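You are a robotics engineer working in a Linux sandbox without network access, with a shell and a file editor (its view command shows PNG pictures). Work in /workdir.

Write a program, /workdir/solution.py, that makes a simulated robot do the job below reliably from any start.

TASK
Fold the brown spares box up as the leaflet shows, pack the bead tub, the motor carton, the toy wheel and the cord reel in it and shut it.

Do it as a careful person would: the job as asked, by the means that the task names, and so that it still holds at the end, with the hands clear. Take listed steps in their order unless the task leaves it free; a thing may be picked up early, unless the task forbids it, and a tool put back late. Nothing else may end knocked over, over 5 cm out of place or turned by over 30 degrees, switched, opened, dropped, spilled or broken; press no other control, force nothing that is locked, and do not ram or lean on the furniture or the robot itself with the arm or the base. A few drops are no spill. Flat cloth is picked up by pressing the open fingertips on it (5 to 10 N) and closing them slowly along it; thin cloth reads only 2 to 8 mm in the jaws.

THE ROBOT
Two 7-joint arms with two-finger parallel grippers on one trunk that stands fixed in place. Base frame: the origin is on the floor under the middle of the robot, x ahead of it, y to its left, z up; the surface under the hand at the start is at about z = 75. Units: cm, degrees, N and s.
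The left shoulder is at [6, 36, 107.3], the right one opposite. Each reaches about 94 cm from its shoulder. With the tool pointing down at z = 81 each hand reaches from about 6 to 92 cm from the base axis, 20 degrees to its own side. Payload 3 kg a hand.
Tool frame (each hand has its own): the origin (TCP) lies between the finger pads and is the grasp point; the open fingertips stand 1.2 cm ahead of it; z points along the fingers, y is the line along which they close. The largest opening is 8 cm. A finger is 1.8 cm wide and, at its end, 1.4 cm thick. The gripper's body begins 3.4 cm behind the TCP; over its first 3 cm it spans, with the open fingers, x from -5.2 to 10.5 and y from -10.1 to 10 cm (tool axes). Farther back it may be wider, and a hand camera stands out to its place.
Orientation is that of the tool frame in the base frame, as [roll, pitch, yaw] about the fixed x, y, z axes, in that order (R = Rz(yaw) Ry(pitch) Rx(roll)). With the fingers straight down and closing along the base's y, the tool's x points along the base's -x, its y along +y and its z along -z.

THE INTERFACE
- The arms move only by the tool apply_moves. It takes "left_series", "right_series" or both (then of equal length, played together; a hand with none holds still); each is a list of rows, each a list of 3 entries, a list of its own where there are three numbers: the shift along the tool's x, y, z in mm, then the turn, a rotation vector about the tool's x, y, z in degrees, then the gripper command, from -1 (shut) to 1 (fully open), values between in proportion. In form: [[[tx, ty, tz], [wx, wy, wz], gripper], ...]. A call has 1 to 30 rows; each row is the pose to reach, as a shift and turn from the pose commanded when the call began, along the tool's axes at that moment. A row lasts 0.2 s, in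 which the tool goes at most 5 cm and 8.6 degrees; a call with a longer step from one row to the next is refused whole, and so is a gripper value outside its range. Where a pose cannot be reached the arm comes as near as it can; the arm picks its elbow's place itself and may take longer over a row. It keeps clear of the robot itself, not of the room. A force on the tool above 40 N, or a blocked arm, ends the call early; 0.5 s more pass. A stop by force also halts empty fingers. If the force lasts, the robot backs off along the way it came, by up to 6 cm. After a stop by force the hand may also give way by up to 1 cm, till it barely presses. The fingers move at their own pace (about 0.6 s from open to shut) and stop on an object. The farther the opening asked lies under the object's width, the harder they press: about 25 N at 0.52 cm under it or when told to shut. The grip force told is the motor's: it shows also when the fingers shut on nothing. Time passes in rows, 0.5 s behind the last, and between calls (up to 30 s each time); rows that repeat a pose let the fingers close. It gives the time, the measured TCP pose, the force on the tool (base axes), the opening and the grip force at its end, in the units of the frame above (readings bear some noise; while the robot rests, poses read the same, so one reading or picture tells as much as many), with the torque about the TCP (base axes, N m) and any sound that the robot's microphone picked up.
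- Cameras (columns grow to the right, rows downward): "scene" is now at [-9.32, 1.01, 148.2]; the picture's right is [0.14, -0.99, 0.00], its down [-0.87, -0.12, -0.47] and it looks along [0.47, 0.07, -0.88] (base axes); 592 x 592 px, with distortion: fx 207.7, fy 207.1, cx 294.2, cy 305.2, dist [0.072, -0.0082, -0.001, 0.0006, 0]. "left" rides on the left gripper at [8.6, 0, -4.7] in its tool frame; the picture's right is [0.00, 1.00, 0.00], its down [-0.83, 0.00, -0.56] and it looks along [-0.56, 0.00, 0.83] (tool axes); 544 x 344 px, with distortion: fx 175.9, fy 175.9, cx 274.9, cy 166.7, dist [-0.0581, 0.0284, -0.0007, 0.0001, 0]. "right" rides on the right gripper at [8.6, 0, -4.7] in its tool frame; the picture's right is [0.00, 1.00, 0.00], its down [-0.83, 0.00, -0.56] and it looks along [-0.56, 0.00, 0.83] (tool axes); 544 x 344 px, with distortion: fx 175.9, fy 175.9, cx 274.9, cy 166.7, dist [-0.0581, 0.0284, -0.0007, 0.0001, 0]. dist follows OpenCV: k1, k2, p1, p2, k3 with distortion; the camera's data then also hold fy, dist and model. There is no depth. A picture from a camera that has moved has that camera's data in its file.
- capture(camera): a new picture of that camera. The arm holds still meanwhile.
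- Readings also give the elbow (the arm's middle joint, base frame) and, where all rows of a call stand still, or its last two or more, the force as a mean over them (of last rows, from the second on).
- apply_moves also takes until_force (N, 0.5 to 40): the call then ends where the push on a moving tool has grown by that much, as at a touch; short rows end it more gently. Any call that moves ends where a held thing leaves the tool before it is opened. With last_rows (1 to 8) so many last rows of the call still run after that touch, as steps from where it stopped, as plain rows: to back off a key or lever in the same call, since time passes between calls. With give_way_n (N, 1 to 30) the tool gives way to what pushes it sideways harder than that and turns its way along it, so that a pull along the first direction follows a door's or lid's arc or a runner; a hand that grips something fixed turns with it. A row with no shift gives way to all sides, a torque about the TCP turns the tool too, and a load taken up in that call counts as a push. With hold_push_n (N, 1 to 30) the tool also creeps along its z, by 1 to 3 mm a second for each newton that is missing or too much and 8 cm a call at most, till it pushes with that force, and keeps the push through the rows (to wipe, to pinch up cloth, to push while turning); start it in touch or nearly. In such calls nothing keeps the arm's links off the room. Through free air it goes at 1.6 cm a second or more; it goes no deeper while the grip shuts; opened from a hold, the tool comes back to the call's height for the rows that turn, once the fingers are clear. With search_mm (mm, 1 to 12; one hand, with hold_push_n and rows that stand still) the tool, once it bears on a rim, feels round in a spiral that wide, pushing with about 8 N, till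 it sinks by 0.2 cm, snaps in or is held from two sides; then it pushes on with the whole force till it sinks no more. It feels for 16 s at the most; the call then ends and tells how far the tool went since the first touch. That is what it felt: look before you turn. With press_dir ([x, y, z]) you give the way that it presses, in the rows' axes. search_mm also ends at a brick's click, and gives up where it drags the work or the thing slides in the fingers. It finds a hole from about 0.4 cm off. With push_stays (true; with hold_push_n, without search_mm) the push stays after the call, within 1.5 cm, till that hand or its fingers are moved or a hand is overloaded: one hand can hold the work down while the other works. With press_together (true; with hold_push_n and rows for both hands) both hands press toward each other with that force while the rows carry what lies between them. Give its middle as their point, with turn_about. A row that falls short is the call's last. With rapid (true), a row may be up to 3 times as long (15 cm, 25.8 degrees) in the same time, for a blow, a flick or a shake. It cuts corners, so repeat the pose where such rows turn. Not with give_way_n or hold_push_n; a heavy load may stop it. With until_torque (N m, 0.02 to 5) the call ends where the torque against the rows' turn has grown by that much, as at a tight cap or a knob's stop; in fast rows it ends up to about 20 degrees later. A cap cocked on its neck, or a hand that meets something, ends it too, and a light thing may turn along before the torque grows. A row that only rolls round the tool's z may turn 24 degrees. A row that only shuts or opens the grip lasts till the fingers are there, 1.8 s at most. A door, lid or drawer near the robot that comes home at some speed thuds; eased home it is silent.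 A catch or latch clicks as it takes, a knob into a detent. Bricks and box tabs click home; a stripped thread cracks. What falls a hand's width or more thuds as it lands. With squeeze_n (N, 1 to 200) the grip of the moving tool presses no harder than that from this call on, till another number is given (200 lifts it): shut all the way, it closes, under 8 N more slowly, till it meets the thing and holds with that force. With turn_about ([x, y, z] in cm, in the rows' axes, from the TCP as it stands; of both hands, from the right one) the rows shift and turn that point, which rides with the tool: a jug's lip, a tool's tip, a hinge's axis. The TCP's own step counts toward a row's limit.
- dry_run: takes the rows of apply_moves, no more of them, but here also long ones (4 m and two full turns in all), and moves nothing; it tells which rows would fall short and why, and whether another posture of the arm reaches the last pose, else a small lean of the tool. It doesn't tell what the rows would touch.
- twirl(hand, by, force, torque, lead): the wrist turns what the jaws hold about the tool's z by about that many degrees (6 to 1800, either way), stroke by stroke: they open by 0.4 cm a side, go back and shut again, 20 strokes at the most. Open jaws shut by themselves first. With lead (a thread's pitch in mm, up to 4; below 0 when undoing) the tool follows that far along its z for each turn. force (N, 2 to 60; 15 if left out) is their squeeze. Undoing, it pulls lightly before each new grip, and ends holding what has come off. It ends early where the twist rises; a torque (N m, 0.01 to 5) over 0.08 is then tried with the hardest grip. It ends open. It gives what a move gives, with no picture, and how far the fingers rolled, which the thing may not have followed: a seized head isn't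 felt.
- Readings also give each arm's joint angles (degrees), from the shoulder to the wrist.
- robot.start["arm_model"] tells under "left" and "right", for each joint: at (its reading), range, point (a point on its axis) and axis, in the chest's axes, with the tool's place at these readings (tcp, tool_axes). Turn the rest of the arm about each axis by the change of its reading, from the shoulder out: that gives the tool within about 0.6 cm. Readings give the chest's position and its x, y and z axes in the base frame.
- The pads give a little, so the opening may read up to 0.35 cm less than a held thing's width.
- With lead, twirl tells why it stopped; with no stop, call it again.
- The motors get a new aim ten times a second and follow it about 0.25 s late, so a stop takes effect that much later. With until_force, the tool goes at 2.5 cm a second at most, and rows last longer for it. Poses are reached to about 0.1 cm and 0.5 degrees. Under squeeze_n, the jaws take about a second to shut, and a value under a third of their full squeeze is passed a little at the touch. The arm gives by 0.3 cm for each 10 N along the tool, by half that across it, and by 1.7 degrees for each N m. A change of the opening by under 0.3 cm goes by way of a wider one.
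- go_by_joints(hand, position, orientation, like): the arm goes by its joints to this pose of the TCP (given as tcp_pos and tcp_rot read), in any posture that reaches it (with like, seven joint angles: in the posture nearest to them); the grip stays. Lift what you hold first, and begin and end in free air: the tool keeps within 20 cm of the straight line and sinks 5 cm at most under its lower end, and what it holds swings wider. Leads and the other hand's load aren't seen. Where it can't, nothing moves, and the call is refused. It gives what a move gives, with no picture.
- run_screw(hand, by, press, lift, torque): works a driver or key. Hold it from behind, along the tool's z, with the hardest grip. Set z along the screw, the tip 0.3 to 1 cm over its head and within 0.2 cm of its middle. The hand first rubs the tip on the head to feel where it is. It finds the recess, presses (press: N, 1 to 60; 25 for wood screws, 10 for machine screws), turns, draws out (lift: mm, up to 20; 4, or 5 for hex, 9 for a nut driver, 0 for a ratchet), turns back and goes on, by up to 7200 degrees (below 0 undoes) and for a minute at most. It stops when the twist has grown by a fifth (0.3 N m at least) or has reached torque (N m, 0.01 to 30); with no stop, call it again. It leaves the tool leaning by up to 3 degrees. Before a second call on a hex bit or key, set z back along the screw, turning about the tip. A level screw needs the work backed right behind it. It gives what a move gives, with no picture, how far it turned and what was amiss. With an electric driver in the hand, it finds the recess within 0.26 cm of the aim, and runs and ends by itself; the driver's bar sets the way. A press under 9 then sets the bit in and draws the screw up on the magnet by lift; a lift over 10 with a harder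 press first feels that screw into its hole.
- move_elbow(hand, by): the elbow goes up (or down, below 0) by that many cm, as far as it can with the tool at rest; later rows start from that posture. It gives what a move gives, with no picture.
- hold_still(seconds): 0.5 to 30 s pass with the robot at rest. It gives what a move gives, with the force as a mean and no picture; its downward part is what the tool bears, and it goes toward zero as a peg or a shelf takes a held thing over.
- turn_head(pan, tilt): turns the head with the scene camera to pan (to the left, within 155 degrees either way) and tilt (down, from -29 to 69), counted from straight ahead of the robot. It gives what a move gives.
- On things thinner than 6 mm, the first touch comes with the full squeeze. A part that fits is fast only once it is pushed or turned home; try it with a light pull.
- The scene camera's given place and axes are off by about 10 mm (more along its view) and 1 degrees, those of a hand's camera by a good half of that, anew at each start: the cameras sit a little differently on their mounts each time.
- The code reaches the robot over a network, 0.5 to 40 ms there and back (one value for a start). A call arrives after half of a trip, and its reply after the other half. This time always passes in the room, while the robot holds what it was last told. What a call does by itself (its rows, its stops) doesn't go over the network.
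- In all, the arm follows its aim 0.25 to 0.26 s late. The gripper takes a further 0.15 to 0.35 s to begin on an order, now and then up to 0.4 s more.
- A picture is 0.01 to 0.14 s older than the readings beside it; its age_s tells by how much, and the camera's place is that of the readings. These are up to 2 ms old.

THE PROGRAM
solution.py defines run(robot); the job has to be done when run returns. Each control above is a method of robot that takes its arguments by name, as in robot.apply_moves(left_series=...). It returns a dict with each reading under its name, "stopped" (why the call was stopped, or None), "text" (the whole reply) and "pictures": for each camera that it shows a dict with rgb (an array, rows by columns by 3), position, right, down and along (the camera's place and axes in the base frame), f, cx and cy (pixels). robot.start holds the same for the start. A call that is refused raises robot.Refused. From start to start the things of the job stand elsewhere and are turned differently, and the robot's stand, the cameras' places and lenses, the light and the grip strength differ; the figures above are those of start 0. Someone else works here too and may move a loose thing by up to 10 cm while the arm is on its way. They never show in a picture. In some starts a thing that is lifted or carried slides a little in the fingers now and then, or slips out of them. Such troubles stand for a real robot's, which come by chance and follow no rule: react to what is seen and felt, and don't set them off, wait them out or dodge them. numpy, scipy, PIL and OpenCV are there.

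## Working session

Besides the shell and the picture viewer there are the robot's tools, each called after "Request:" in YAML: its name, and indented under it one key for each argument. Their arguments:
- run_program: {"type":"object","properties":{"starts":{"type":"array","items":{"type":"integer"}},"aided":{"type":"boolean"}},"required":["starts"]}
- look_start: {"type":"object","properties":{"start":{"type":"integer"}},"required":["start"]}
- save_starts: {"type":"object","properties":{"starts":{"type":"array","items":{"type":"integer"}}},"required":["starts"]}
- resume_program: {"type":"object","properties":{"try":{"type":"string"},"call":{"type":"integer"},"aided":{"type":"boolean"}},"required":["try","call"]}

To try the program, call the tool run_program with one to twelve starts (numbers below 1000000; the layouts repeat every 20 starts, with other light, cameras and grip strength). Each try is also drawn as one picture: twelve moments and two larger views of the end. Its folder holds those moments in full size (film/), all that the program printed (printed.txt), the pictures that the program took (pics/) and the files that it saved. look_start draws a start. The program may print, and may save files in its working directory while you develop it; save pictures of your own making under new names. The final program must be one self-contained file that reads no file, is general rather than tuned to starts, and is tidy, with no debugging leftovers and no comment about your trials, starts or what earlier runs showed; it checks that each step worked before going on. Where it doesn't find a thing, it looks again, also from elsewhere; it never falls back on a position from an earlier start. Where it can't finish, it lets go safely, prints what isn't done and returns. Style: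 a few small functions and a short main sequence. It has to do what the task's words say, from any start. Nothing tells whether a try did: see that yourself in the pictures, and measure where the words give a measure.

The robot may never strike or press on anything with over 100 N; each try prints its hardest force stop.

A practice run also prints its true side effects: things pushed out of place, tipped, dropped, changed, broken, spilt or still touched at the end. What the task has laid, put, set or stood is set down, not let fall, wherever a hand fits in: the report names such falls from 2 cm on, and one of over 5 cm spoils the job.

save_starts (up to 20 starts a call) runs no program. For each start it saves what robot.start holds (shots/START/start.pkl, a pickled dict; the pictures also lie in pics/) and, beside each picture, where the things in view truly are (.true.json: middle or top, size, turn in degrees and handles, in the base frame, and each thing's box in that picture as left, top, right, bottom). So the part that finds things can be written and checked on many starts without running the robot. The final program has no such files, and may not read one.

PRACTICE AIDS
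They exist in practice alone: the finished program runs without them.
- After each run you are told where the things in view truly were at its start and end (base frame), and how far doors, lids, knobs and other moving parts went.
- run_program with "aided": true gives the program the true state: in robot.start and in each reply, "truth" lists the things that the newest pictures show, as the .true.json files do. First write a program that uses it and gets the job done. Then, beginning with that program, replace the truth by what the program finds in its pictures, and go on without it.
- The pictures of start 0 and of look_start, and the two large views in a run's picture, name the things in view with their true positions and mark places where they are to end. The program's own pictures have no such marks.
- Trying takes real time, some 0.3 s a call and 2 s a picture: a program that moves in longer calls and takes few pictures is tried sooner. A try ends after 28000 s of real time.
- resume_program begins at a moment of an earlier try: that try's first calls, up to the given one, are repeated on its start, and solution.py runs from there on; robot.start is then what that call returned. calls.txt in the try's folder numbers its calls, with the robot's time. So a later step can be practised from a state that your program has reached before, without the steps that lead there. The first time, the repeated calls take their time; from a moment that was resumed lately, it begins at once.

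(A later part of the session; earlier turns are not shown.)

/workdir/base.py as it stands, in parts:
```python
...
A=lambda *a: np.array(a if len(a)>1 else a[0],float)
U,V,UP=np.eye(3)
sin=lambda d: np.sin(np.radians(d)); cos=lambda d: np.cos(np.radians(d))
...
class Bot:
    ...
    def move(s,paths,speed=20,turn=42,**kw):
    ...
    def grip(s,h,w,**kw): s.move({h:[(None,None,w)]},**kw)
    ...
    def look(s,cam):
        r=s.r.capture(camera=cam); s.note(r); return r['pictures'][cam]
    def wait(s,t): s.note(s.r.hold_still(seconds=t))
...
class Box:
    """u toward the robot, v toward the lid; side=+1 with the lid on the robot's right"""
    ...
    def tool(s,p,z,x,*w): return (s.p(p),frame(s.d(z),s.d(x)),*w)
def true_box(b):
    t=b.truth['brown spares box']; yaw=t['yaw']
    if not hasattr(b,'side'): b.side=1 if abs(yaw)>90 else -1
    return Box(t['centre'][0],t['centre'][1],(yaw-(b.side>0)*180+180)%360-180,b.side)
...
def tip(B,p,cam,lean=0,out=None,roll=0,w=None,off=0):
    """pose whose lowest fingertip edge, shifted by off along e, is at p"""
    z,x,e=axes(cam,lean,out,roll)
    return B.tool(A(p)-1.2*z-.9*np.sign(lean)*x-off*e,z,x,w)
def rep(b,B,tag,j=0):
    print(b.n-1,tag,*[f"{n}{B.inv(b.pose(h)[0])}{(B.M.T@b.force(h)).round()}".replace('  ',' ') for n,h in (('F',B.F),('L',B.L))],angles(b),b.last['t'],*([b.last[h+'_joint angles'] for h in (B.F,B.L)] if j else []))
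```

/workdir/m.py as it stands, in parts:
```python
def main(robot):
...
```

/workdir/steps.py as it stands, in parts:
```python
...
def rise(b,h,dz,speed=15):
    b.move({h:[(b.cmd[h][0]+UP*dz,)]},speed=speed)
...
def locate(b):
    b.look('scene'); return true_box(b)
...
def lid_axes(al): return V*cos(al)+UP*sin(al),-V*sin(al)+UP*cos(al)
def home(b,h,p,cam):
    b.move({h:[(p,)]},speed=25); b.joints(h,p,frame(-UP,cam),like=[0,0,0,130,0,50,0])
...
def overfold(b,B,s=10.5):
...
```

```bash
cd /workdir; cat steps.py; echo ------; cat m.py; cat show.py; cat lib.py
```

```text
def cage(B,z,gap):
    return {h:[tip(B,(s*(14.87+gap),4,z),U,w=8)] for h,s in ((B.L,1),(B.F,-1))}
def align(b,B,edge):
    b.move(cage(B,12,1.5),speed=25); b.move(cage(B,1,1.5)); b.move(cage(B,.15,1.2),speed=2); b.move(cage(B,.15,.15),speed=3)
    B=Box(edge+10.85,B.o[1],0,B.side)
    b.move(cage(B,.15,.15),speed=6,turn=20)
    b.move({h:cage(B,.15,1)[h]+cage(B,8,1)[h] for h in (B.F,B.L)})
    return B
def finger(B,p,out,lean,cam,w=None):
    """fingers spread across out, hand leaning toward out, lowest tip edge at p"""
    z=-out*sin(lean)-UP*cos(lean); face=-out*cos(lean)+UP*sin(lean)
    return B.tool(A(p)-1.2*z+.9*np.sign(lean)*face,z,cam*out,w)
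def push(B,o,out,length,th,lean,cam,r=None,over=1.3):
    z=-out*sin(lean)-UP*cos(lean); face=-out*cos(lean)+UP*sin(lean)
    along=out*cos(th)+UP*sin(th); n=-out*sin(th)+UP*cos(th); base=A(o)+UP*.15-.15*n
    if th<=90-lean: p=base+length*along+over*z-.9*face
    else: p=base+np.interp(th,(90,140),(length-over,r or length-over))*along-.9*face*np.sign(face@n)
    return B.tool(p-1.2*z,z,cam*out,None)
def span(a,b,step=6): return np.linspace(a,b,int(abs(b-a)/step)+2)
def hold(b,h,pose,n=22):
    p,R,w=pose
    b.move({h:[(p+UP*5,R,w),(p+UP*.6,R,w)]},speed=15); b.move({h:[(p-UP*n*.03,R,w)]},speed=3)
def rise(b,h,dz,speed=15):
    b.move({h:[(b.cmd[h][0]+UP*dz,)]},speed=speed)
def sides(b,B,out):
    F,L=B.F,B.L; near=lambda th: push(B,(8.65,2,0),U,5.32,th,32,-1,r=4.2)
    b.move({F:[finger(B,(-14,2,12),-V,0,1),finger(B,(-11.5,0,8),-U,10,1)],L:[finger(B,(17,2,12),V,0,1),finger(B,(17,2,6),U,32,-1)]},speed=25)
    p,R,_=near(-2); b.move({L:[(p+B.d(2,0,0),R),(p,R)]},speed=8)
    hold(b,F,finger(B,(-11.5,0,.3),-U,10,1)); rep(b,B,'T ready')
    tilt=lambda th: push(B,(-8.65,2,0),U,22.62,th,32,-1)
    b.move({L:[tilt(t) for t in span(0,30,3)]},speed=12); 
    b.move({L:[tilt(t) for t in span(30,44,3)]},speed=12); b.look('scene'); rep(b,B,'T58')
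    b.move({L:[tilt(t) for t in span(42,0,3)]+[near(-2)]},speed=15)
    rise(b,F,4,6); b.look('scene'); rep(b,B,'T done')
    hold(b,F,finger(B,(-7,0,.3),-U,10,1)); rep(b,B,'hold')
    b.move({L:[near(t) for t in span(0,90)]},speed=8); rep(b,B,'n90'); b.move({L:[near(t) for t in span(90,120,3)]},speed=3); rep(b,B,'n120'); b.move({L:[near(t) for t in span(120,153,2)]},speed=3); b.wait(15); rep(b,B,'near')
    b.move({L:[near(t) for t in span(153,70)]},speed=10); rise(b,F,6); B=locate(b); rep(b,B,'near done')
    far=lambda th: push(B,(-8.65,0,0),-U,5.32,th,10,-1,r=4.2,over=np.interp(th,(12,25),(.7,1.3)))
    p,R,_=far(12)
    b.move({L:[finger(B,(17,2,8),U,10,-1),finger(B,(17,5,10),V,0,1),finger(B,(14,3,8),U,21,1)],F:[finger(B,(-10,-2,10),-U,0,1),finger(B,(-14,-4,10),-V,0,1),(p+B.d(-1,0,8),R)]},speed=25)
    b.move({L:[finger(B,(14,3,.3),U,21,1),finger(B,(10.6,3,.12),U,21,1)],F:[(p+B.d(-1,0,0),R)]*2},speed=10); rep(b,B,'far ready',1)
    b.move({F:[far(t) for t in span(12,130)]},speed=8); b.move({F:[far(t) for t in span(132,150,2)]}); b.wait(15); rep(b,B,'far')
    b.move({F:[far(t) for t in span(150,70)]},speed=10)
    b.move({F:[(b.cmd[F][0]+B.d(-1,-4,12),)]})
    b.move({L:[finger(B,(10.6-out,3,.3),U,21,1)]},speed=6)
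    b.move({L:[(b.cmd[L][0]+B.d(3,0,0),),(b.cmd[L][0]+B.d(4,3,10),)]}); b.look('scene'); rep(b,B,'far done')
def locate(b):
    b.look('scene'); return true_box(b)
def ear(b,su,sv,top=154):
    B=locate(b); h,g=(B.F,B.L) if sv<0 else (B.L,B.F)
    def at(th,z=4.3,du=0,w=None):
        d=sv*V*cos(th)-su*U*sin(th)
        return B.tool(A(su*(8.65+du),sv*7.82,z)+4.6*d,-UP,d,w)
    rest=lambda z: finger(B,(0,20 if sv<0 else -17,z),-sv*V,0,1,8)
    b.move({h:[at(0,10,1,4.5),at(0,4.3,1,4.5),at(0,4.3,0)],g:[rest(max(.6,B.inv(b.cmd[g][0])[2]-1.2)),rest(.6),rest(.6)]},speed=15); b.grip(h,0)
    b.move({g:[rest(-.05)]},speed=3)
    b.move({h:[at(t) for t in span(0,top,8)]}); b.wait(6); rep(b,B,'ear')
    b.move({h:[at(t) for t in span(top,88,8)]}); b.grip(h,3)
    b.move({h:[at(88,10)],g:[rest(.6)]})
def ears(b,B):
    F,L=B.F,B.L
    b.move({F:[finger(B,(0,-14,10),-V,0,1)],L:[finger(B,(0,20,8),V,0,1)]},speed=25)
    for su in (1,-1): ear(b,su,-1)
    b.move({F:[finger(B,(0,-17,9),-V,0,1,8)],L:[finger(B,(0,20,9),V,0,1)]})
    for su in (-1,1): ear(b,su,1)
    rise(b,F,8); b.look('scene'); rep(b,B,'ears')
def front_up(b,B):
    F,L=B.F,B.L
    grab=lambda du,z,w=None: B.tool((8.65+du,2,z),-UP,V,w)
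    lifter=lambda th: push(B,(1,-8.15,0),-V,11.05,th,38,-1)
    low=lambda v,z=0: finger(B,(1,v,.3+z),-V,38,-1,0)
    b.move({L:[grab(1,10,4.5)],F:[finger(B,(1,-20,10),U,0,1,0)]},speed=25)
    b.move({L:[grab(.3,10),grab(.3,2.8),grab(0,2.8)],F:[low(-24,6),low(-23),low(-23)]},speed=15); b.grip(L,0)
    b.move({L:[grab(0,9)]},speed=8); b.look('scene'); rep(b,B,'lifted',1)
    b.move({F:[low(-19.5)]},speed=6); rep(b,B,'under')
    b.move({F:[lifter(14),lifter(20)],L:[grab(0,6),grab(0,2.6)]},speed=5); rep(b,B,'down')
    b.move({F:[lifter(t) for t in span(20,90)]},speed=10); b.look('scene'); rep(b,B,'up',1)
    b.move({F:[lifter(t) for t in span(90,30)]},speed=12)
    b.move({F:[(b.cmd[F][0]+B.d(0,-4,0),)]}); rise(b,F,6)
    b.grip(L,4.5); b.move({L:[grab(.3,10)]}); b.look('scene'); rep(b,B,'front creased')

def ray(th): return -V*cos(th)+UP*sin(th)
def knee(fw,wt): return A(0,-8.15,.15)+5.3*ray(fw)+.67*ray(fw+wt)
def precrease(b,B):
    F,L=B.F,B.L
    def at(fw,wt,th,w=None,s=3.2): return B.tool(knee(fw,wt)+s*ray(th),-ray(th),U,w)
    def lift(th,s): return tip(B,A(0,-8.15,.15)+s*ray(th),U,0,-V,-25,3,1.5)
    p,R,w=lift(33,9.3)
    b.move({F:[(p+B.d(0,-3,6),R,w),(p+B.d(0,-1,0),R,w)],L:[finger(B,(0,22,10),V,15,1,8)]*2},speed=20)
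    hold(b,L,finger(B,(0,22,.3),V,15,1),15)
    b.move({F:[lift(33,10),lift(45,9.6),lift(55,9),at(65,0,65)]},speed=8); rep(b,B,'entered'); b.grip(F,0); b.look('scene'); rep(b,B,'pinched')
    b.move({F:[at(np.interp(t,(65,100),(65,35)),np.interp(t,(65,80),(0,12)),t) for t in span(65,135,5)]},speed=6,turn=25); b.look('scene'); rep(b,B,'creased',1)
    b.wait(4)
    b.move({F:[at(40,4,t) for t in span(130,90,5)]}); b.grip(F,4.3); b.move({F:[at(40,4,90,s=8)]}); b.look('scene'); rep(b,B,'free')
def front_roll(b,B):
    F,L=B.F,B.L; W=4.3
    def on(fw,wt,th,s=3.5):
        roll=np.interp(th,(190,240),(-20,0)); n=ray(th-90); e=axes(U,0,-V,roll)[2]
        p=knee(fw,wt)+ray(th)*s
        if th<200: return tip(B,p+n*(.15+.7*abs(n@e)),U,0,-V,roll,W,-W/2-.7)
        p=p+.15*n; w=min(W,(p[1]+8.35)/cos(roll))
        return tip(B,p,U,0,-V,roll,w,-w/2)
    state=lambda th: on(np.interp(th,(85,160),(40,90)),np.interp(th,(85,160,200,265),(3,8,13,70)),th)
    p,R,_=state(85)
    b.move({F:[(p+B.d(0,-2,5),R,W),(p+B.d(0,-2,0),R,W)]},speed=15)
    for a,c in ((85,160),(160,190),(190,215),(215,240),(240,265)):
        b.move({F:[state(t) for t in span(a,c,4)]},speed=5); b.look('scene'); rep(b,B,'tuck')
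    rise(b,L,3)
    seat=lambda z,roll=0: B.tool((0,-7.82,z),-UP*cos(roll)-V*sin(roll),U,0)
    b.move({F:[seat(3)]*6},speed=2,squeeze_n=9); b.move({F:[seat(1.35),seat(1.3,2),seat(1.25,4),seat(1.2,6),seat(1.15,8)]},speed=.7,turn=8); rep(b,B,'seated')
    b.move({F:[seat(2.6,0)]},speed=3); b.grip(F,3,squeeze_n=200); rise(b,F,5)
def back_up(b,B):
    F,L=B.F,B.L
    def tray(pitch):
        Q=rot(U,pitch); return B.tool(A(0,-8.3,0)+Q@A(0,.48,3.4),Q@-UP,U)
    low=lambda v,z=0: finger(B,(0,v,.3+z),V,38,-1,0)
    lifter=lambda th: push(B,(0,8.17,0),V,24.9,th,38,-1,over=2)
    b.move({F:[(*tray(0)[:2],3)]*3,L:[finger(B,(0,28,10),U,0,1,0),low(36,8),low(35.5)]},speed=20); b.grip(F,0)
    b.move({F:[tray(13)]}); b.look('scene'); rep(b,B,'pitched',1)
    b.move({L:[low(31.5)]},speed=8)
    b.move({F:[tray(0)],L:[lifter(8)]},speed=6); rep(b,B,'level')
    b.move({L:[lifter(t) for t in span(8,108)]},speed=14); b.wait(5); b.look('scene'); rep(b,B,'up',1)
    b.move({L:[lifter(t) for t in span(108,35)]},speed=14)
    b.move({L:[(b.cmd[L][0]+B.d(0,4,3),),finger(B,(0,34,26),U,0,1,6)]}); b.look('scene'); rep(b,B,'back creased')
def turn(b,B,x,y):
    F=B.F; path=[]
    for k in np.linspace(0,1,7):
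        C=Box(B.o[0]+(x-B.o[0])*k,B.o[1]+(y-B.o[1])*k,B.yaw+(90*B.side-B.yaw)*k,B.side); path.append(C.tool((0,-7.82,3.9),-UP,U))
    b.move({F:path+[C.tool((0,-7.82,3.4),-UP,U)]},speed=12,turn=35); b.grip(F,3); rise(b,F,10); b.look('scene'); rep(b,C,'turned',1)
def lid_axes(al): return V*cos(al)+UP*sin(al),-V*sin(al)+UP*cos(al)
def home(b,h,p,cam):
    b.move({h:[(p,)]},speed=25); b.joints(h,p,frame(-UP,cam),like=[0,0,0,130,0,50,0])
def flap(b,B,al=35):
    F,L=B.F,B.L
    def at(th,r,c=0,w=None,al=al):
        t,n=lid_axes(al); d=lambda a: t*cos(a)+n*sin(a)
        return B.tool(A(0,8.17,.15)+20.55*t+r*d(th)+c*d(th+90),-d(th),U,w)
    home(b,L,B.p(0,28,30),B.d(U))
    b.move({L:[at(45,5,-3.6,8,56),at(45,1.3,-3.6,8,52)]}); b.move({L:[at(45,1.3,-3.6,8,a) for a in span(52,al)]},speed=8); rep(b,B,'straddle',1)
    b.move({L:[at(45,1.5,-w/2,w) for w in span(7.2,0,.5)]+[at(45,1.6,0,0)]*4}); rep(b,B,'pinched')
    b.move({L:[at(a,1.6) for a in span(45,110)]}); b.look('scene'); rep(b,B,'swung',1)
    b.move({L:[at(a,1.6,al=38) for a in span(110,58)]}); b.grip(L,3); b.move({L:[at(58,10,al=38)]}); rep(b,B,'flap'); home(b,L,B.p(0,34,30),B.d(U))
def wings(b,B,s=10.5):
    hand={1:B.L,-1:B.F}
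    def at(su,th,r,c=0,w=None,al=35):
        t,n=lid_axes(al); d=lambda a: su*U*cos(a)+n*sin(a)
        return B.tool(A(su*8.2,8.17,.15)+(5.3+s)*t+r*d(th)+c*d(th+90),-d(th),-t,w)
    jaw=lambda su,r,c,w: at(su,5,r+1.2,c-w/2,w,55)
    both=lambda f: {hand[su]:f(su) for su in hand}
    for su,h in hand.items(): home(b,h,B.p(su*24,8,28),B.d(-V))
    b.move(both(lambda su:[at(su,45,6,-3.6,8,56),at(su,45,1.3,-3.6,8,56)]),speed=25)
    b.move(both(lambda su:[at(su,45,1.3,-3.6,8,a) for a in span(56,35)]),speed=8)
    b.move(both(lambda su:[at(su,45,1.5,-w/2,w) for w in span(7.2,0,.5)]+[at(su,45,1.5,0,0)]*4)); b.look('scene'); rep(b,B,'pinched')
    for su in (1,-1):
        h=hand[su]
        b.move({h:[at(su,a,1.6) for a in span(45,112)]}); rep(b,B,'swung',1); b.move({h:[at(su,a,1.6) for a in span(112,45)]})
    b.move(both(lambda su:[at(su,50,1.6,al=a) for a in (45,55,65,72,65,55,47)]),speed=10); rep(b,B,'raised')
    b.move(both(lambda su:[at(su,50,1.6,0,3.4,47)]*4+[at(su,50,7.5,al=47)]),speed=10); b.look('scene'); rep(b,B,'open')
def overfold(b,B,s=10.5):
    hand={1:B.L,-1:B.F}
    bw=b.truth['back wall']['now']; al=bw+b.truth['lid']['now']*s/(s+5.3); t,n=lid_axes(al); print('al',al)
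    def jaw(su,r,c,w,th=5):
        d=lambda a: su*U*cos(a)+n*sin(a)
        return B.tool(A(su*8.2,8.17,.15)+(5.3+s)*t+(r+1.2)*d(th)+(c-w/2)*d(th+90),-d(th),-t,w)
    both=lambda f: {hand[su]:f(su) for su in hand}
    b.move(both(lambda su:[jaw(su,7,1.5,3.6,30),jaw(su,5,.5,3.6)]))
    b.move(both(lambda su:[jaw(su,2.4,.5,3.6),jaw(su,1.5,1.4,3.6),jaw(su,.2,2.3,3.6)]),speed=3); rep(b,B,'pushed')
    b.move(both(lambda su:[jaw(su,-1,2.4,3.6),jaw(su,-2.5,2,3.2)]),speed=3); b.look(B.F); rep(b,B,'inserted',1)
    b.move(both(lambda su:[jaw(su,-2.5,1.1,1.3)]*4)); b.look('scene'); rep(b,B,'closed'); print(b.last['left_width'],b.last['right_width'])
    b.wait(6)
    b.move(both(lambda su:[jaw(su,-2.5,2,3.2)]*3+[jaw(su,0,2.6,3.6),jaw(su,5,2.6,3.6)]),speed=4); b.look('scene'); rep(b,B,'wings')
------
def main(robot):
    b=Bot(robot); b.allow=1; B=locate(b); F,L=B.F,B.L
    b.grip(F,3,squeeze_n=200); rise(b,L,4)
    back_up(b,B); B=true_box(b)
    flap(b,B)
    turn(b,B,35,0); B=true_box(b)
    wings(b,B); B=true_box(b)
    overfold(b,B)
import sys,cv2,glob,numpy as np,json
# show.py run [ids...] : mosaic of program pictures
d=glob.glob(f'/workdir/runs/{sys.argv[1]}*')[0]
fs=sorted(glob.glob(d+'/pics/*.png'))[3:]
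a=sys.argv[2:]
if a and a[0] in('scene','left','right'): fs=[f for f in fs if a[0] in f.split('/')[-1]]; a=a[1:]
if a: fs=eval(f'fs[{a[0]}]')
ims=[]
for f in fs:
    im=cv2.imread(f)
    if 'scene' in f:
        from lib import *
        p=load(f); u,v=proj(p,(52,0,80)); w=int(p['f']*0.42); h=int(w*344/544)
        im=cv2.resize(cv2.getRectSubPix(im,(2*w,2*h),(float(u),float(v))),(544,344),interpolation=cv2.INTER_CUBIC)
    else: im=im[::-1,::-1].copy()
    im=np.clip(im*1.25,0,255).astype('u1')
    cv2.putText(im,f.split('/')[-1][:-4],(3,14),0,0.5,(0,255,255),1); ims.append(im)
n=3 if len(ims)>4 else 2
while len(ims)%n: ims.append(ims[0]*0)
out=np.vstack([np.hstack(ims[i:i+n]) for i in range(0,len(ims),n)])
if n==2: out=cv2.resize(out,None,fx=1.4,fy=1.4,interpolation=cv2.INTER_CUBIC)
cv2.imwrite('/workdir/v/a.png',out)
import numpy as np,cv2,pickle,json
def proj(p,P):
    d=np.array(P,float)-p['position']
    w=d@np.array(p['along'])
    x=d@np.array(p['right'])/w;y=d@np.array(p['down'])/w
    r=x*x+y*y;k=p['dist'];s=1+k[0]*r+k[1]*r*r
    xd=x*s+2*k[2]*x*y+k[3]*(r+2*x*x); yd=y*s+k[2]*(r+2*y*y)+2*k[3]*x*y
    return p['cx']+p['f']*xd,p['cy']+p['fy']*yd
def load(f):
    p=json.load(open(f.replace('.png','.json')));p['rgb']=cv2.imread(f)[:,:,::-1];p['position']=np.array(p['position']);return p
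```

```bash
cd /workdir; cat runs/051_start19/printed.txt | tail -30; tail -32 runs/051_start19/calls.txt | cut -c1-150; ls runs/051_start19 runs/051_start19/film; ls v pics start0/pics
```

```text
7 pitched F[ 0. -8.5 3.4][1. 1. 2.] L[ 0. 35.6 1.8][ 0. -0. 0.] FW=90 IW=100 LBE=88 LID=-1 LS=89 RBE=86 RFE=90 RS=89 WT=80 box[42.7,5.3,76.9],-177,13 290.8 [31.4, 18.5, 5.5, 148.1, 59.7, 9.5, -19.0] [50.1, 33.3, -49.5, 144.5, 85.6, 62.9, 15.3]
9 level F[-0. -7.8 3.5][ 0. -1. 3.] L[-0. 33.1 2.3][ 0. 1. -1.] FW=90 IW=100 LID=4 LS=89 LW=1 RFE=90 RS=89 WT=80 box[42.8,5.2,75.2],-177,0 292.9
12 up F[-0. -7.9 3.5][-1. -1. 4.] L[-0.2 2.9 22.3][-3. 5. -0.] FL=-7 FW=90 IW=100 LID=22 LS=89 LW=1 RFE=90 RS=89 WT=80 box[42.9,5.2,75.3],-176,1 302.6 [55.9, 19.6, -18.6, 148.2, 26.0, 14.6, 16.7] [78.5, 0.5, -35.6, 139.0, 65.9, 31.1, 74.7]
15 back creased F[-0. -7.8 3.5][-1. -0. 4.] L[-0. 34. 27.1][-0. -0. -0.] BW=40 FW=90 IW=100 LBE=89 LS=89 RBE=88 RFE=90 RS=89 WT=80 box[42.8,5.1,75.2],-177,0 309.3
19 straddle F[ 0.1 -7.9 3.4][ 0. -0. 3.] L[ 0. 28.8 12.7][-0. 0. -1.] FW=90 IW=100 LID=6 LS=89 LW=1 RFE=90 RS=89 WT=80 box[42.8,5.1,75.2],-177,0 315.4 [56.1, 19.7, -18.6, 148.1, 25.7, 14.4, 16.7] [20.5, -2.2, -3.1, 156.5, 23.1, 25.1, -6.8]
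20 pinched F[ 0. -8.  3.5][-0. -2. 4.] L[-0. 25.4 13.6][-1. 3. 3.] FL=42 FW=90 IW=100 LID=12 LS=89 LW=1 RFE=90 RS=89 WT=80 box[42.8,5.2,75.1],-177,0 320.0
22 swung F[ 0.1 -7.8 3.4][0. 3. 3.] L[-0. 23.7 12.9][ 1. -1. 0.] FL=107 FW=90 IW=101 LID=8 LS=89 LW=1 RFE=90 RS=89 WT=80 box[42.8,5.1,75.2],-177,0 322.9 [55.8, 19.7, -18.3, 148.0, 26.0, 14.4, 16.5] [33.1, 18.4, 8.2, 129.9, -43.0, 78.4, 66.4]
25 flap F[ 0.1 -7.9 3.4][-1. 1. 1.] L[ 0.1 23.3 22.7][-0. 0. -1.] FL=54 FW=90 IW=101 LBE=89 LID=8 LS=89 RBE=88 RFE=90 RS=89 WT=79 box[42.8,5.1,75.2],-177,0 327.8
31 turned F[ 0.1 -7.8 13.5][-0. 1. 0.] L[28.8 9.6 30. ][-0. -0. -1.] BW=31 FW=90 IW=101 LBE=88 LID=8 LS=89 RBE=88 RFE=90 RS=89 WT=78 box[35.1,0.0,75.1],-90,0 337.1 [154.1, 25.1, -88.8, 149.9, 43.7, 38.2, 118.8] [6.0, -26.0, 4.4, 148.3, 2.1, 57.6, 5.6]
39 pinched F[-9.5 20.5 10.1][-6. 0. 0.] L[ 9.5 20.5 10.1][ 7. -1. -2.] BW=30 FL=53 LBE=88 LID=5 LS=89 LW=42 RBE=88 RS=89 RW=45 box[34.9,-0.1,75.4],-88,2 357.1
40 swung F[-9.2 20.5 10.2][2. 1. 0.] L[ 7.5 20.2 10.5][-2. 0. 0.] BW=30 FL=53 LBE=88 LID=8 LS=89 LW=41 RBE=88 RS=89 RW=108 box[34.8,-0.4,75.9],-88,4 362.1 [8.6, 21.8, 15.9, 131.2, 124.4, 31.1, -111.4] [112.3, 72.5, -69.8, 126.6, 54.5, 30.0, 20.0]
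42 swung F[-7.8 20.2 10.6][-6. -3. 4.] L[ 9.6 20.4 10.1][ 6. 3. -4.] BW=29 FL=53 LBE=88 LID=7 LS=89 LW=106 RBE=88 RS=89 RW=55 box[34.7,-0.4,75.8],-88,3 370.3 [112.2, 71.5, -69.5, 127.4, 55.4, 28.8, 19.1] [84.0, 38.2, -59.7, 136.3, 130.9, 58.1, -88.6]
44 raised F[-9.4 18.1 12.7][-3. -1. 1.] L[ 9.4 18.1 12.7][ 3. -0. -1.] BW=41 FL=53 LBE=88 LID=6 LS=89 LW=48 RBE=88 RS=89 RW=53 box[34.7,-0.3,75.3],-88,1 381.7
46 open F[-13.1 14.7 15.7][-1. -0. -1.] L[13. 14.8 15.7][1. 1. 0.] BW=40 FL=53 LBE=88 LID=6 LS=89 LW=49 RBE=88 RS=89 RW=51 box[34.7,0.0,75.1],-89,0 384.5
al 44.45379746835443
48 pushed F[-9.7 19. 11.7][-4. -0. 1.] L[ 9.7 19. 11.7][ 4. -1. -0.] BW=41 FL=53 LBE=88 LID=6 LS=89 LW=93 RBE=88 RS=89 RW=91 box[34.5,0.1,75.3],-90,1 389.5
50 inserted F[-7. 19.2 11.5][-6. 1. 0.] L[ 7. 19.3 11.4][ 5. -1. -1.] BW=35 FL=53 LBE=88 LID=8 LS=89 LW=141 RBE=88 RS=89 RW=95 WT=78 box[34.1,2.8,75.6],-92,3 391.7 [-50.1, 64.0, 63.4, 129.1, 70.0, 35.3, -113.5] [-48.7, 64.8, 63.0, 127.5, 66.3, 36.2, -110.5]
  slip 51 stopped in row 2 (left hand): the held t
53 closed F[-7.1 19.3 11.4][-8. 1. 0.] L[ 7.2 19.2 11.4][ 8. -0. -0.] BW=38 FL=53 LBE=88 LID=6 LS=89 LW=170 RBE=88 RS=89 RW=88 WT=78 box[34.0,3.0,75.6],-92,3 395.0
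1.34 1.29
56 wings F[-14.2 18.6 12.2][-0. 0. -0.] L[14.2 18.5 12.2][ 0. -0. 0.] BW=38 FL=53 LBE=88 LID=7 LS=89 LW=92 RBE=88 RS=89 RW=55 WT=78 box[34.5,6.8,75.1],-88,0 405.4
158 327.8 s apply_moves
159 328.9 s apply_moves
160 330.0 s go_by_joints
161 334.5 s apply_moves
162 335.6 s apply_moves
163 337.1 s apply_moves
164 337.2 s capture
165 338.1 s apply_moves
166 339.1 s go_by_joints
167 341.0 s apply_moves
168 345.8 s go_by_joints
169 351.0 s apply_moves
170 352.5 s apply_moves
171 357.1 s apply_moves
172 357.1 s capture
173 362.1 s apply_moves
174 365.3 s apply_moves
175 370.3 s apply_moves
176 373.5 s apply_moves
177 381.7 s apply_moves
178 384.5 s apply_moves
179 384.5 s capture
180 386.7 s apply_moves
181 389.5 s apply_moves
182 391.7 s apply_moves
183 391.7 s capture
184 393.4 s apply_moves
185 395.0 s apply_moves
186 395.1 s capture
187 401.6 s hold_still
188 405.4 s apply_moves
189 405.4 s capture
runs/051_start19:
calls.txt
film
film.png
pics
printed.txt
solution.py

runs/051_start19/film:
00_281s.png
01_281s.png
02_291s.png
03_303s.png
04_309s.png
05_323s.png
06_357s.png
07_357s.png
08_382s.png
09_384s.png
10_405s.png
11_405s.png
pics:

start0/pics:
000_left.json
000_left.png
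000_right.json
000_right.png
000_scene.json
000_scene.png

v:
a.png
all.png
s0_left.png
s0_right.png
s0_scene.png
```

View /workdir/start0/pics/000_scene.png

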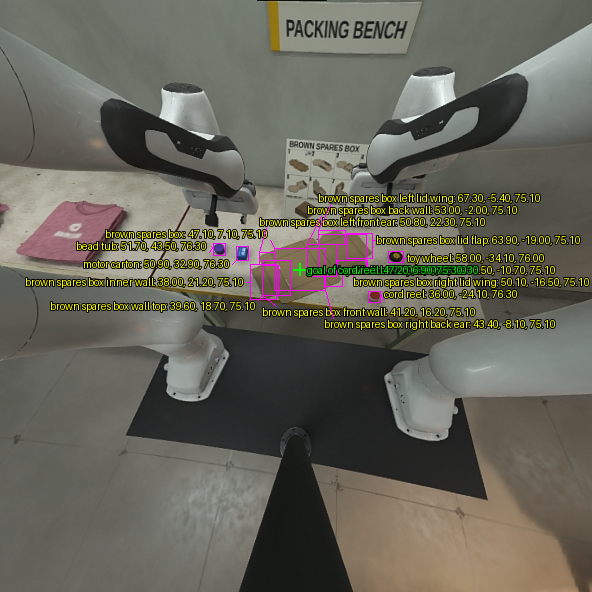

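```bash
cd /workdir; python - <<'E'
import re
s=open('steps.py').read()
s=s[:s.index('def overfold')]
s+='''def overfold(b,B,al=47,s=10.5):
    hand={1:B.L,-1:B.F}; t,n=lid_axes(al)
    def jaw(su,r,c,w,th=5):
        d=lambda a: su*U*cos(a)+n*sin(a)
        return B.tool(A(su*8.2,8.17,.15)+(5.3+s)*t+(r+1.2)*d(th)+(c-w/2)*d(th+90),-d(th),-t,w)
    for su,h in hand.items():
        b.move({h:[jaw(su,.4,1.7,3.4,50)]*4+[jaw(su,6,1.7,3.4,50),jaw(su,7,1.5,3.6,30),jaw(su,5,.5,3.6)]},speed=12)
        b.move({h:[jaw(su,2.4,.5,3.6),jaw(su,1.5,1.4,3.6),jaw(su,.2,2.3,3.6)]},speed=3); rep(b,B,'pushed')
        b.move({h:[jaw(su,-1,2.4,3.6),jaw(su,-2.5,2,3.2)]},speed=3); rep(b,B,'inserted',1)
        b.move({h:[(jaw(su,-2.5,2-1.6*k,3.2-2.4*k)[0],None,0) for k in (0,0,.25,.5,.75,1,1,1)]},squeeze_n=20); b.look('scene'); rep(b,B,'closed'); print(b.last['left_width'],b.last['right_width'])
    b.wait(3)
    both=lambda f: {hand[su]:f(su) for su in hand}
    b.move(both(lambda su:[jaw(su,-2.5,.4+3.4*k,.8+4.2*k) for k in (.3,.6,1,1,1)]),squeeze_n=200); rep(b,B,'opened')
    b.move(both(lambda su:[jaw(su,0,3.8,5),jaw(su,5,3.8,5)]),speed=4); b.look('scene'); b.look('left'); b.look('right'); rep(b,B,'wings')
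'''
open('steps.py','w').write(s)
open('m.py','w').write('''def main(robot):
    b=Bot(robot); b.allow=1; b.side=1; B=Box(35,0,90,1); b.look('scene'); rep(b,B,'start')
    overfold(b,B)
''')
E
cat base.py steps.py m.py > solution.py
```

```text
(no output)
```

Request:
resume_program:
  try: "051_start19"
  call: 177
  aided: true

```text
start 19: the program ran to its end; ended at 416 s after 17 calls; force stops 0; side effects: none; picture: runs/052_start19/film.png
truly, at the start (base frame, cm): brown spares box middle [43.0, 5.1, 75.1], turned 178.0 degrees; bead tub middle [36.4, 36.9, 76.3], turned -175.0 degrees; brown spares box inside top [43.0, 4.9, 75.3], turned 178.0 degrees; motor carton middle [49.3, 29.8, 76.3], turned 25.0 degrees; toy wheel middle [61.5, -30.0, 76.0], turned -68.0 degrees; cord reel middle [35.8, -35.2, 76.3], turned -31.0 degrees; brown spares box left lid wing middle [52.6, -16.7, 75.1], turned to 0.0 degrees (shut 90.0, open 0.0); brown spares box lid flap middle [42.1, -25.9, 75.1], turned to 0.0 degrees (shut 90.0, open 0.0); leaflet middle [73.6, 10.3, 88.3], turned -100.0 degrees; brown spares box left front ear middle [54.5, 15.5, 75.1], turned to -0.0 degrees (shut 90.0, open 0.0); brown spares box lid middle [42.4, -16.1, 75.1], turned to 0.0 degrees (shut 90.0, open 0.0); brown spares box inner wall middle [43.4, 21.8, 75.1], turned to -0.0 degrees (shut 90.0, open 0.0); brown spares box left back ear middle [54.0, -6.0, 75.1], turned to 0.0 degrees (shut 90.0, open 0.0); brown spares box wall top middle [43.3, 18.9, 75.1], turned to -0.0 degrees (shut 90.0, open 0.0); brown spares box front wall middle [43.3, 15.9, 75.1], turned to -0.0 degrees (shut 90.0, open 0.0); brown spares box back wall middle [42.7, -5.8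, 75.1], turned to -0.0 degrees (shut 90.0, open 0.0)
truly, at the end (base frame, cm): brown spares box middle [33.9, -5.8, 75.1], turned -94.0 degrees; bead tub middle [36.4, 36.9, 76.3], turned -175.0 degrees; brown spares box inside top [34.1, -5.8, 75.3], turned -94.0 degrees; motor carton middle [49.3, 29.8, 76.3], turned 25.0 degrees; toy wheel middle [61.5, -30.0, 76.0], turned -68.0 degrees; cord reel middle [35.8, -35.2, 76.3], turned -31.0 degrees; brown spares box right lid wing middle [49.6, -15.0, 85.7], turned to 96.9 degrees (shut 90.0, open 0.0); brown spares box lid middle [51.4, -7.1, 84.0], turned to 7.6 degrees (shut 90.0, open 0.0); brown spares box lid flap middle [56.3, -7.5, 91.7], turned to 53.3 degrees (shut 90.0, open 0.0); brown spares box left lid wing middle [51.1, 2.2, 85.4], turned to 56.7 degrees (shut 90.0, open 0.0); brown spares box right back ear middle [41.4, -12.2, 77.9], turned to 87.8 degrees (shut 90.0, open 0.0); brown spares box back wall middle [44.1, -6.6, 76.8], turned to 38.7 degrees (shut 90.0, open 0.0); brown spares box left back ear middle [42.2, -0.6, 77.9], turned to 88.0 degrees (shut 90.0, open 0.0); leaflet middle [73.6, 10.3, 88.3], turned -100.0 degrees; brown spares box right side middle [33.2, -14.5, 77.8], turned to 88.7 degrees (shut 90.0, open 0.0); brown spares box left side middle [34.5, 2.9, 77.8], turned to 88.7 degrees (shut 90.0, open 0.0)
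truly, parts that move: brown spares box left lid wing turns from 90 (shut) to 0 (open) degrees: 0 at the start, 0 to 107.4 on the way, 56.7 at the end; brown spares box lid flap turns from 90 (shut) to 0 (open) degrees: 0 at the start, -7.4 to 106.7 on the way, 53.3 at the end; brown spares box left front ear turns from 90 (shut) to 0 (open) degrees: -0 at the start, -0 to -0 on the way, -0 at the end; brown spares box lid turns from 90 (shut) to 0 (open) degrees: 0 at the start, -1.2 to 22.1 on the way, 7.6 at the end; brown spares box inner wall turns from 90 (shut) to 0 (open) degrees: -0 at the start, -0 to 101.4 on the way, 101.4 at the end; brown spares box left back ear turns from 90 (shut) to 0 (open) degrees: 0 at the start, 0 to 88.7 on the way, 88 at the end; brown spares box wall top turns from 90 (shut) to 0 (open) degrees: -0 at the start, -0 to 80.9 on the way, 77.6 at the end; brown spares box front wall turns from 90 (shut) to 0 (open) degrees: -0 at the start, -0 to 90.3 on the way, 89.6 at the end
1 start F[-9.4 18.1 12.7][-6. 1. 1.] L[ 9.4 18.2 12.7][ 5. -1. -1.] BW=41 FL=53 LBE=88 LID=6 LS=89 LW=49 RBE=88 RS=89 RW=52 box[34.9,-0.3,75.2],-88,1 383.3
3 pushed F[-9.3 18.1 12.6][-3. 0. -1.] L[ 9.5 18.4 12. ][ 4. -1. -0.] BW=41 FL=53 LBE=88 LID=6 LS=89 LW=52 RBE=88 RS=89 RW=93 box[34.4,0.2,75.4],-91,1 389.8
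4 inserted F[-9.3 18.1 12.6][-4. 1. -2.] L[ 6.8 18.6 11.8][ 4. -0. 1.] BW=39 FL=53 LBE=88 LID=9 LS=89 LW=49 RBE=88 RS=89 RW=142 box[34.6,-0.3,75.3],-88,1 392.0 [-37.1, 32.4, 60.3, 133.8, 158.2, 20.8, -167.9] [-50.7, 65.9, 64.7, 129.1, 67.1, 34.0, -114.0]
6 closed F[-9.2 18.1 12.6][-1. 3. -2.] L[ 6.8 18.9 11.5][ 0. -2. 2.] BW=40 FL=53 LBE=88 LID=7 LS=89 LW=50 RBE=88 RS=89 RW=172 box[34.6,-0.2,75.2],-89,0 395.3
0.3 0.74
8 pushed F[-9.6 18.4 12.1][-3. 2. 1.] L[ 6.9 18.9 11.5][ 2. -0. 1.] BW=33 FL=53 LBE=88 LID=14 LS=89 LW=96 RBE=88 RS=89 RW=172 box[34.5,0.6,75.6],-94,3 401.4
9 inserted F[-8.1 19.1 11.7][-24.  1.  0.] L[ 8. 19.1 11.3][25. -2. 2.] BW=32 FL=53 LBE=88 LID=17 LS=89 LW=103 RBE=88 RS=89 RW=172 box[34.7,-0.2,76.2],-95,5 403.6 [-51.8, 64.8, 64.6, 129.6, 67.1, 33.5, -113.5] [-51.3, 65.4, 63.8, 128.8, 66.3, 34.8, -112.9]
11 closed F[-8.2 19.3 11.4][-24.  2. -1.] L[ 8. 19.1 11.3][24. -2. 2.] BW=37 FL=53 LBE=88 LID=10 LS=89 LW=99 RBE=88 RS=89 RW=172 box[34.7,-1.0,75.3],-92,1 407.4
0.0 0.69
13 opened F[-7.1 18. 12.5][-8. -2. 0.] L[ 7.1 18.1 12.2][ 9. 2. -0.] BW=39 FL=53 LBE=88 LID=8 LS=89 LW=88 RBE=88 RS=89 RW=121 box[33.2,-3.4,76.3],-83,7 412.5
17 wings F[-14.2 17.6 12.9][-1. 0. 0.] L[14.2 17.5 12.8][ 0. 1. -0.] BW=39 FL=53 LBE=88 LID=8 LS=89 LW=57 RBE=88 RS=89 RW=97 box[33.9,-5.8,75.1],-94,0 415.9
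```

```bash
cd /workdir; python - <<'E'
s=open('steps.py').read()
s=s[:s.index('def overfold')]
s+='''def overfold(b,B,al=47,s=10.5):
    hand={1:B.L,-1:B.F}; t,n=lid_axes(al)
    def jaw(su,r,c,w,th=-2):
        d=lambda a: su*U*cos(a)+n*sin(a)
        return B.tool(A(su*8.2,8.17,.15)+(5.3+s)*t+(r+1.2)*d(th)+(c-w/2)*d(th+90),-d(th),-t,w)
    for su,h in hand.items():
        b.move({h:[jaw(su,.4,1.7,3.4,50)]*4+[jaw(su,6,1.7,3.4,50),jaw(su,7,1.5,4.2,30),jaw(su,5,.5,4.2)]},speed=12)
        b.move({h:[jaw(su,2.4,.5,4.2),jaw(su,1.5,1.4,4.2),jaw(su,.2,2.2,4.2)]},speed=3); rep(b,B,'pushed')
        b.move({h:[jaw(su,-1,2.3,4.2),jaw(su,-2.5,2,3.6)]},speed=3); rep(b,B,'inserted',1)
        b.move({h:[(jaw(su,-2.5,2-1.6*k,3.6-2.8*k)[0],None,0) for k in (0,0,.25,.5,.75,1,1,1)]},squeeze_n=20); b.look('scene'); rep(b,B,'closed'); print(b.last['left_width'],b.last['right_width'])
    b.wait(3)
    both=lambda f: {hand[su]:f(su) for su in hand}
    b.move(both(lambda su:[(jaw(su,-2.5,.4+5*k,.8+5.7*k)[0],None,6.5) for k in (0,.3,.6,1,1,1)]),squeeze_n=200); rep(b,B,'opened')
    b.move(both(lambda su:[jaw(su,5,5.4,6.5)]),speed=6); b.look('scene'); b.look('left'); b.look('right'); rep(b,B,'wings')
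'''
open('steps.py','w').write(s)
E
cat base.py steps.py m.py > solution.py
```

```text
(no output)
```

Request:
resume_program:
  try: "051_start19"
  call: 177
  aided: true

```text
start 19: the program ran to its end; ended at 416 s after 17 calls; force stops 0; side effects: none; picture: runs/053_start19/film.png
truly, at the start (base frame, cm): brown spares box middle [43.0, 5.1, 75.1], turned 178.0 degrees; bead tub middle [36.4, 36.9, 76.3], turned -175.0 degrees; brown spares box inside top [43.0, 4.9, 75.3], turned 178.0 degrees; motor carton middle [49.3, 29.8, 76.3], turned 25.0 degrees; toy wheel middle [61.5, -30.0, 76.0], turned -68.0 degrees; cord reel middle [35.8, -35.2, 76.3], turned -31.0 degrees; brown spares box left lid wing middle [52.6, -16.7, 75.1], turned to 0.0 degrees (shut 90.0, open 0.0); brown spares box lid flap middle [42.1, -25.9, 75.1], turned to 0.0 degrees (shut 90.0, open 0.0); leaflet middle [73.6, 10.3, 88.3], turned -100.0 degrees; brown spares box left front ear middle [54.5, 15.5, 75.1], turned to -0.0 degrees (shut 90.0, open 0.0); brown spares box lid middle [42.4, -16.1, 75.1], turned to 0.0 degrees (shut 90.0, open 0.0); brown spares box inner wall middle [43.4, 21.8, 75.1], turned to -0.0 degrees (shut 90.0, open 0.0); brown spares box left back ear middle [54.0, -6.0, 75.1], turned to 0.0 degrees (shut 90.0, open 0.0); brown spares box wall top middle [43.3, 18.9, 75.1], turned to -0.0 degrees (shut 90.0, open 0.0); brown spares box front wall middle [43.3, 15.9, 75.1], turned to -0.0 degrees (shut 90.0, open 0.0); brown spares box back wall middle [42.7, -5.8, 75.1], turned to -0.0 degrees (shut 90.0, open 0.0)
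truly, at the end (base frame, cm): brown spares box middle [34.2, -0.1, 75.1], turned -86.0 degrees; bead tub middle [36.4, 36.9, 76.3], turned -175.0 degrees; brown spares box inside top [34.4, -0.1, 75.3], turned -86.0 degrees; motor carton middle [49.3, 29.8, 76.3], turned 25.0 degrees; toy wheel middle [61.5, -30.0, 76.0], turned -68.0 degrees; cord reel middle [35.8, -35.2, 76.3], turned -31.0 degrees; brown spares box left lid wing middle [50.2, 8.7, 85.5], turned to 100.8 degrees (shut 90.0, open 0.0); brown spares box right lid wing middle [51.2, -6.8, 85.5], turned to 103.5 degrees (shut 90.0, open 0.0); brown spares box lid middle [51.9, 1.0, 83.9], turned to 6.9 degrees (shut 90.0, open 0.0); brown spares box lid flap middle [56.9, 1.3, 91.5], turned to 53.4 degrees (shut 90.0, open 0.0); brown spares box right back ear middle [42.5, -5.4, 77.9], turned to 87.8 degrees (shut 90.0, open 0.0); brown spares box left back ear middle [41.7, 6.1, 77.9], turned to 88.1 degrees (shut 90.0, open 0.0); brown spares box back wall middle [44.4, 0.5, 76.8], turned to 38.3 degrees (shut 90.0, open 0.0); leaflet middle [73.6, 10.3, 88.3], turned -100.0 degrees; brown spares box right side middle [34.7, -8.8, 77.8], turned to 88.7 degrees (shut 90.0, open 0.0); brown spares box left side middle [33.7, 8.6, 77.8], turned to 88.7 degrees (shut 90.0, open 0.0)
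truly, parts that move: brown spares box left lid wing turns from 90 (shut) to 0 (open) degrees: 0 at the start, 0 to 172 on the way, 100.8 at the end; brown spares box lid flap turns from 90 (shut) to 0 (open) degrees: 0 at the start, 0 to 53.4 on the way, 53.4 at the end; brown spares box left front ear turns from 90 (shut) to 0 (open) degrees: -0 at the start, -0 to -0 on the way, -0 at the end; brown spares box lid turns from 90 (shut) to 0 (open) degrees: 0 at the start, 0 to 9.2 on the way, 6.9 at the end; brown spares box inner wall turns from 90 (shut) to 0 (open) degrees: -0 at the start, -0 to -0 on the way, -0 at the end; brown spares box left back ear turns from 90 (shut) to 0 (open) degrees: 0 at the start, 0 to 88.3 on the way, 88.1 at the end; brown spares box wall top turns from 90 (shut) to 0 (open) degrees: -0 at the start, -0 to 77.5 on the way, 77.5 at the end; brown spares box front wall turns from 90 (shut) to 0 (open) degrees: -0 at the start, -0 to -0 on the way, -0 at the end
1 start F[-9.4 18.1 12.7][-6. 1. 1.] L[ 9.4 18.2 12.7][ 5. -1. -1.] BW=41 FL=53 LBE=88 LID=6 LS=89 LW=49 RBE=88 RS=89 RW=52 WT=78 box[34.9,-0.3,75.2],-88,1 383.3
3 pushed F[-9.3 18. 12.6][-3. -0. 0.] L[ 9.6 18.9 11.6][ 2. -0. -0.] BW=41 FL=53 LBE=88 LID=6 LS=89 LW=52 RBE=88 RS=89 RW=85 WT=78 box[34.3,0.1,75.4],-91,2 389.5
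4 inserted F[-9.3 18. 12.6][-4. -0. -0.] L[ 6.9 18.6 11.7][ 3. -1. 0.] BW=38 FL=53 LBE=88 LID=9 LS=89 LW=48 RBE=88 RS=89 RW=135 WT=78 box[34.6,-0.4,75.3],-88,1 391.8 [-37.1, 32.4, 60.3, 133.9, 158.3, 21.0, -168.0] [-49.7, 67.9, 61.8, 125.8, 59.1, 42.5, -109.0]
6 closed F[-9.2 18.1 12.6][-1. 1. -0.] L[ 6.9 18.8 11.5][ 1. -0. -0.] BW=39 FL=53 LBE=88 LID=7 LS=89 LW=50 RBE=88 RS=89 RW=172 WT=78 box[34.5,-0.3,75.3],-90,1 395.3
0.3 0.56
8 pushed F[-9.7 18.9 11.6][-2. 1. -1.] L[ 6.9 18.8 11.6][ 4. -1. 0.] BW=40 FL=53 LBE=88 LID=6 LS=89 LW=83 RBE=88 RS=89 RW=172 WT=78 box[34.4,-0.5,75.4],-88,1 402.2
9 inserted F[-7. 18.8 11.8][-4. -0. 0.] L[ 7. 18.9 11.5][ 3. 1. -1.] BW=40 FL=53 LBE=88 LID=6 LS=89 LW=134 RBE=88 RS=89 RW=172 WT=78 box[34.6,-0.3,75.3],-90,1 403.9 [-49.6, 67.2, 61.7, 125.9, 59.8, 42.7, -109.4] [-49.5, 67.9, 61.6, 125.5, 59.0, 42.3, -108.8]
11 closed F[-6.9 18.9 11.6][-2. -1. 1.] L[ 6.9 18.8 11.5][2. 1. 0.] BW=39 FL=53 LBE=88 LID=7 LS=89 LW=172 RBE=88 RS=89 RW=172 WT=78 box[34.4,-0.3,75.3],-89,1 407.4
0.56 0.55
13 opened F[-6.9 17.4 13.1][-0. -0. 0.] L[ 6.9 17.3 13. ][-1. -1. -1.] BW=38 FL=53 LBE=88 LID=7 LS=89 LW=101 RBE=88 RS=89 RW=104 WT=78 box[34.2,-0.1,75.1],-86,0 413.6
17 wings F[-14.5 17.6 13. ][-0. 0. 0.] L[14.3 17.5 12.9][-1. -1. 0.] BW=38 FL=53 LBE=88 LID=7 LS=89 LW=101 RBE=88 RS=89 RW=104 box[34.2,-0.1,75.1],-86,0 415.5
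```

```bash
cd /workdir; tail -3 runs/053_start19/calls.txt; cat >> steps.py <<'E'
def carry(b,B,C):
    F=B.F; path=[]
    for k in np.linspace(0,1,7):
        D=Box(*(B.o+(C.o-B.o)*k)[:2],B.yaw+(C.yaw-B.yaw)*k,B.side); path.append(D.tool((0,-7.82,3.9),-UP,U))
    b.move({F:[B.tool((0,-7.82,9),-UP,U,3.5),B.tool((0,-7.82,3.4),-UP,U,3.5)]},speed=15); b.grip(F,0)
    b.move({F:path+[C.tool((0,-7.82,3.4),-UP,U)]},speed=12,turn=35); b.grip(F,3); rise(b,F,10); b.look('scene'); rep(b,C,'carried',1)
def shut(b,B):
    F,L=B.F,B.L; ROLL=33
    def front(v,z,w=4):
        zz=V*sin(62)-UP*cos(62); x=V*cos(62)+UP*sin(62)
        return B.tool(A(0,v,z)-1.2*zz-.9*x,zz,x,w)
    def pusher(p,outer):
        return tip(B,p,U,0,V,ROLL,8,-4-1.4*outer)
    def on(bw,lid,s):
        t,n=lid_axes(bw+lid); p=A(0,8.17,.15)+5.3*lid_axes(bw)[0]+min(s,15.3)*t-.15*n+max(0,s-15.3)*lid_axes(bw+lid+54)[0]
        return pusher(p,180-bw-lid>ROLL)
    home(b,L,B.p(0,33,30),B.d(U))
    p,R,_=on(38,7,16.8)
    b.move({F:[front(-13,12),front(-10,4.5),front(-8.4,4.5)],L:[(p+B.d(0,3,8),R,8),(p+B.d(0,3,0),R),(p+B.d(0,1,0),R)]},speed=12); rep(b,B,'ready',1)
    b.move({L:[on(38+52*k,7+15*k,16.8-3.5*k) for k in np.linspace(0,1,10)]},speed=10); b.look('scene'); rep(b,B,'upright',1)
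    b.move({L:[on(90,22+30*k,13.3-6.3*k) for k in np.linspace(0,1,7)]},speed=6); b.look('scene'); rep(b,B,'over',1)
    b.move({L:[pusher(A(0,1.7,5.6+6.5*np.tan(np.radians(ph))),0) for ph in (33,28,23)]},speed=4); b.look(F); rep(b,B,'low')
    b.move({F:[front(-13,4.5),front(-13,8.3)]},speed=8); b.look(F); rep(b,B,'free')
    b.move({F:[front(-9,8.3),front(-7.2,8.3)]},speed=3); rep(b,B,'flap half')
    b.move({F:[front(-5.7,8.3)]},speed=3); b.look(F); rep(b,B,'flap in')
    b.move({F:[front(-6.4,7.5)],L:[pusher(A(0,1.7,5.6+6.5*np.tan(np.radians(11))),0)]},speed=1.5); rep(b,B,'entered')
    b.move({F:[front(-12,8.5)]},speed=5); b.look(F); rep(b,B,'left')
    b.move({L:[pusher(A(0,1.7,5.4),0)]},speed=1.5); b.look(F); rep(b,B,'down')
    b.move({L:[(b.cmd[L][0]+B.d(0,2,3),),(b.cmd[L][0]+B.d(0,8,12),)]},speed=6); b.look(F); rep(b,B,'released'); b.wait(20); b.look('scene'); rep(b,B,'end')
E
cat > m.py <<'E'
def main(robot):
    b=Bot(robot); b.allow=1; b.side=1; B=locate(b); rep(b,B,'start')
    b.move({h:[(b.cmd[h][0]+B.d(su*8,-4,14),)] for su,h in ((1,B.L),(-1,B.F))})
    home(b,B.L,A(40,-30,105),-U); home(b,B.F,A(30,15,100),B.d(U)); B=locate(b)
    C=Box(40,0,0,1); carry(b,B,C); B=true_box(b)
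    shut(b,B)
E
cat base.py steps.py m.py > solution.py
```

```text
192 415.5 s capture
193 415.6 s capture
194 415.6 s capture
```

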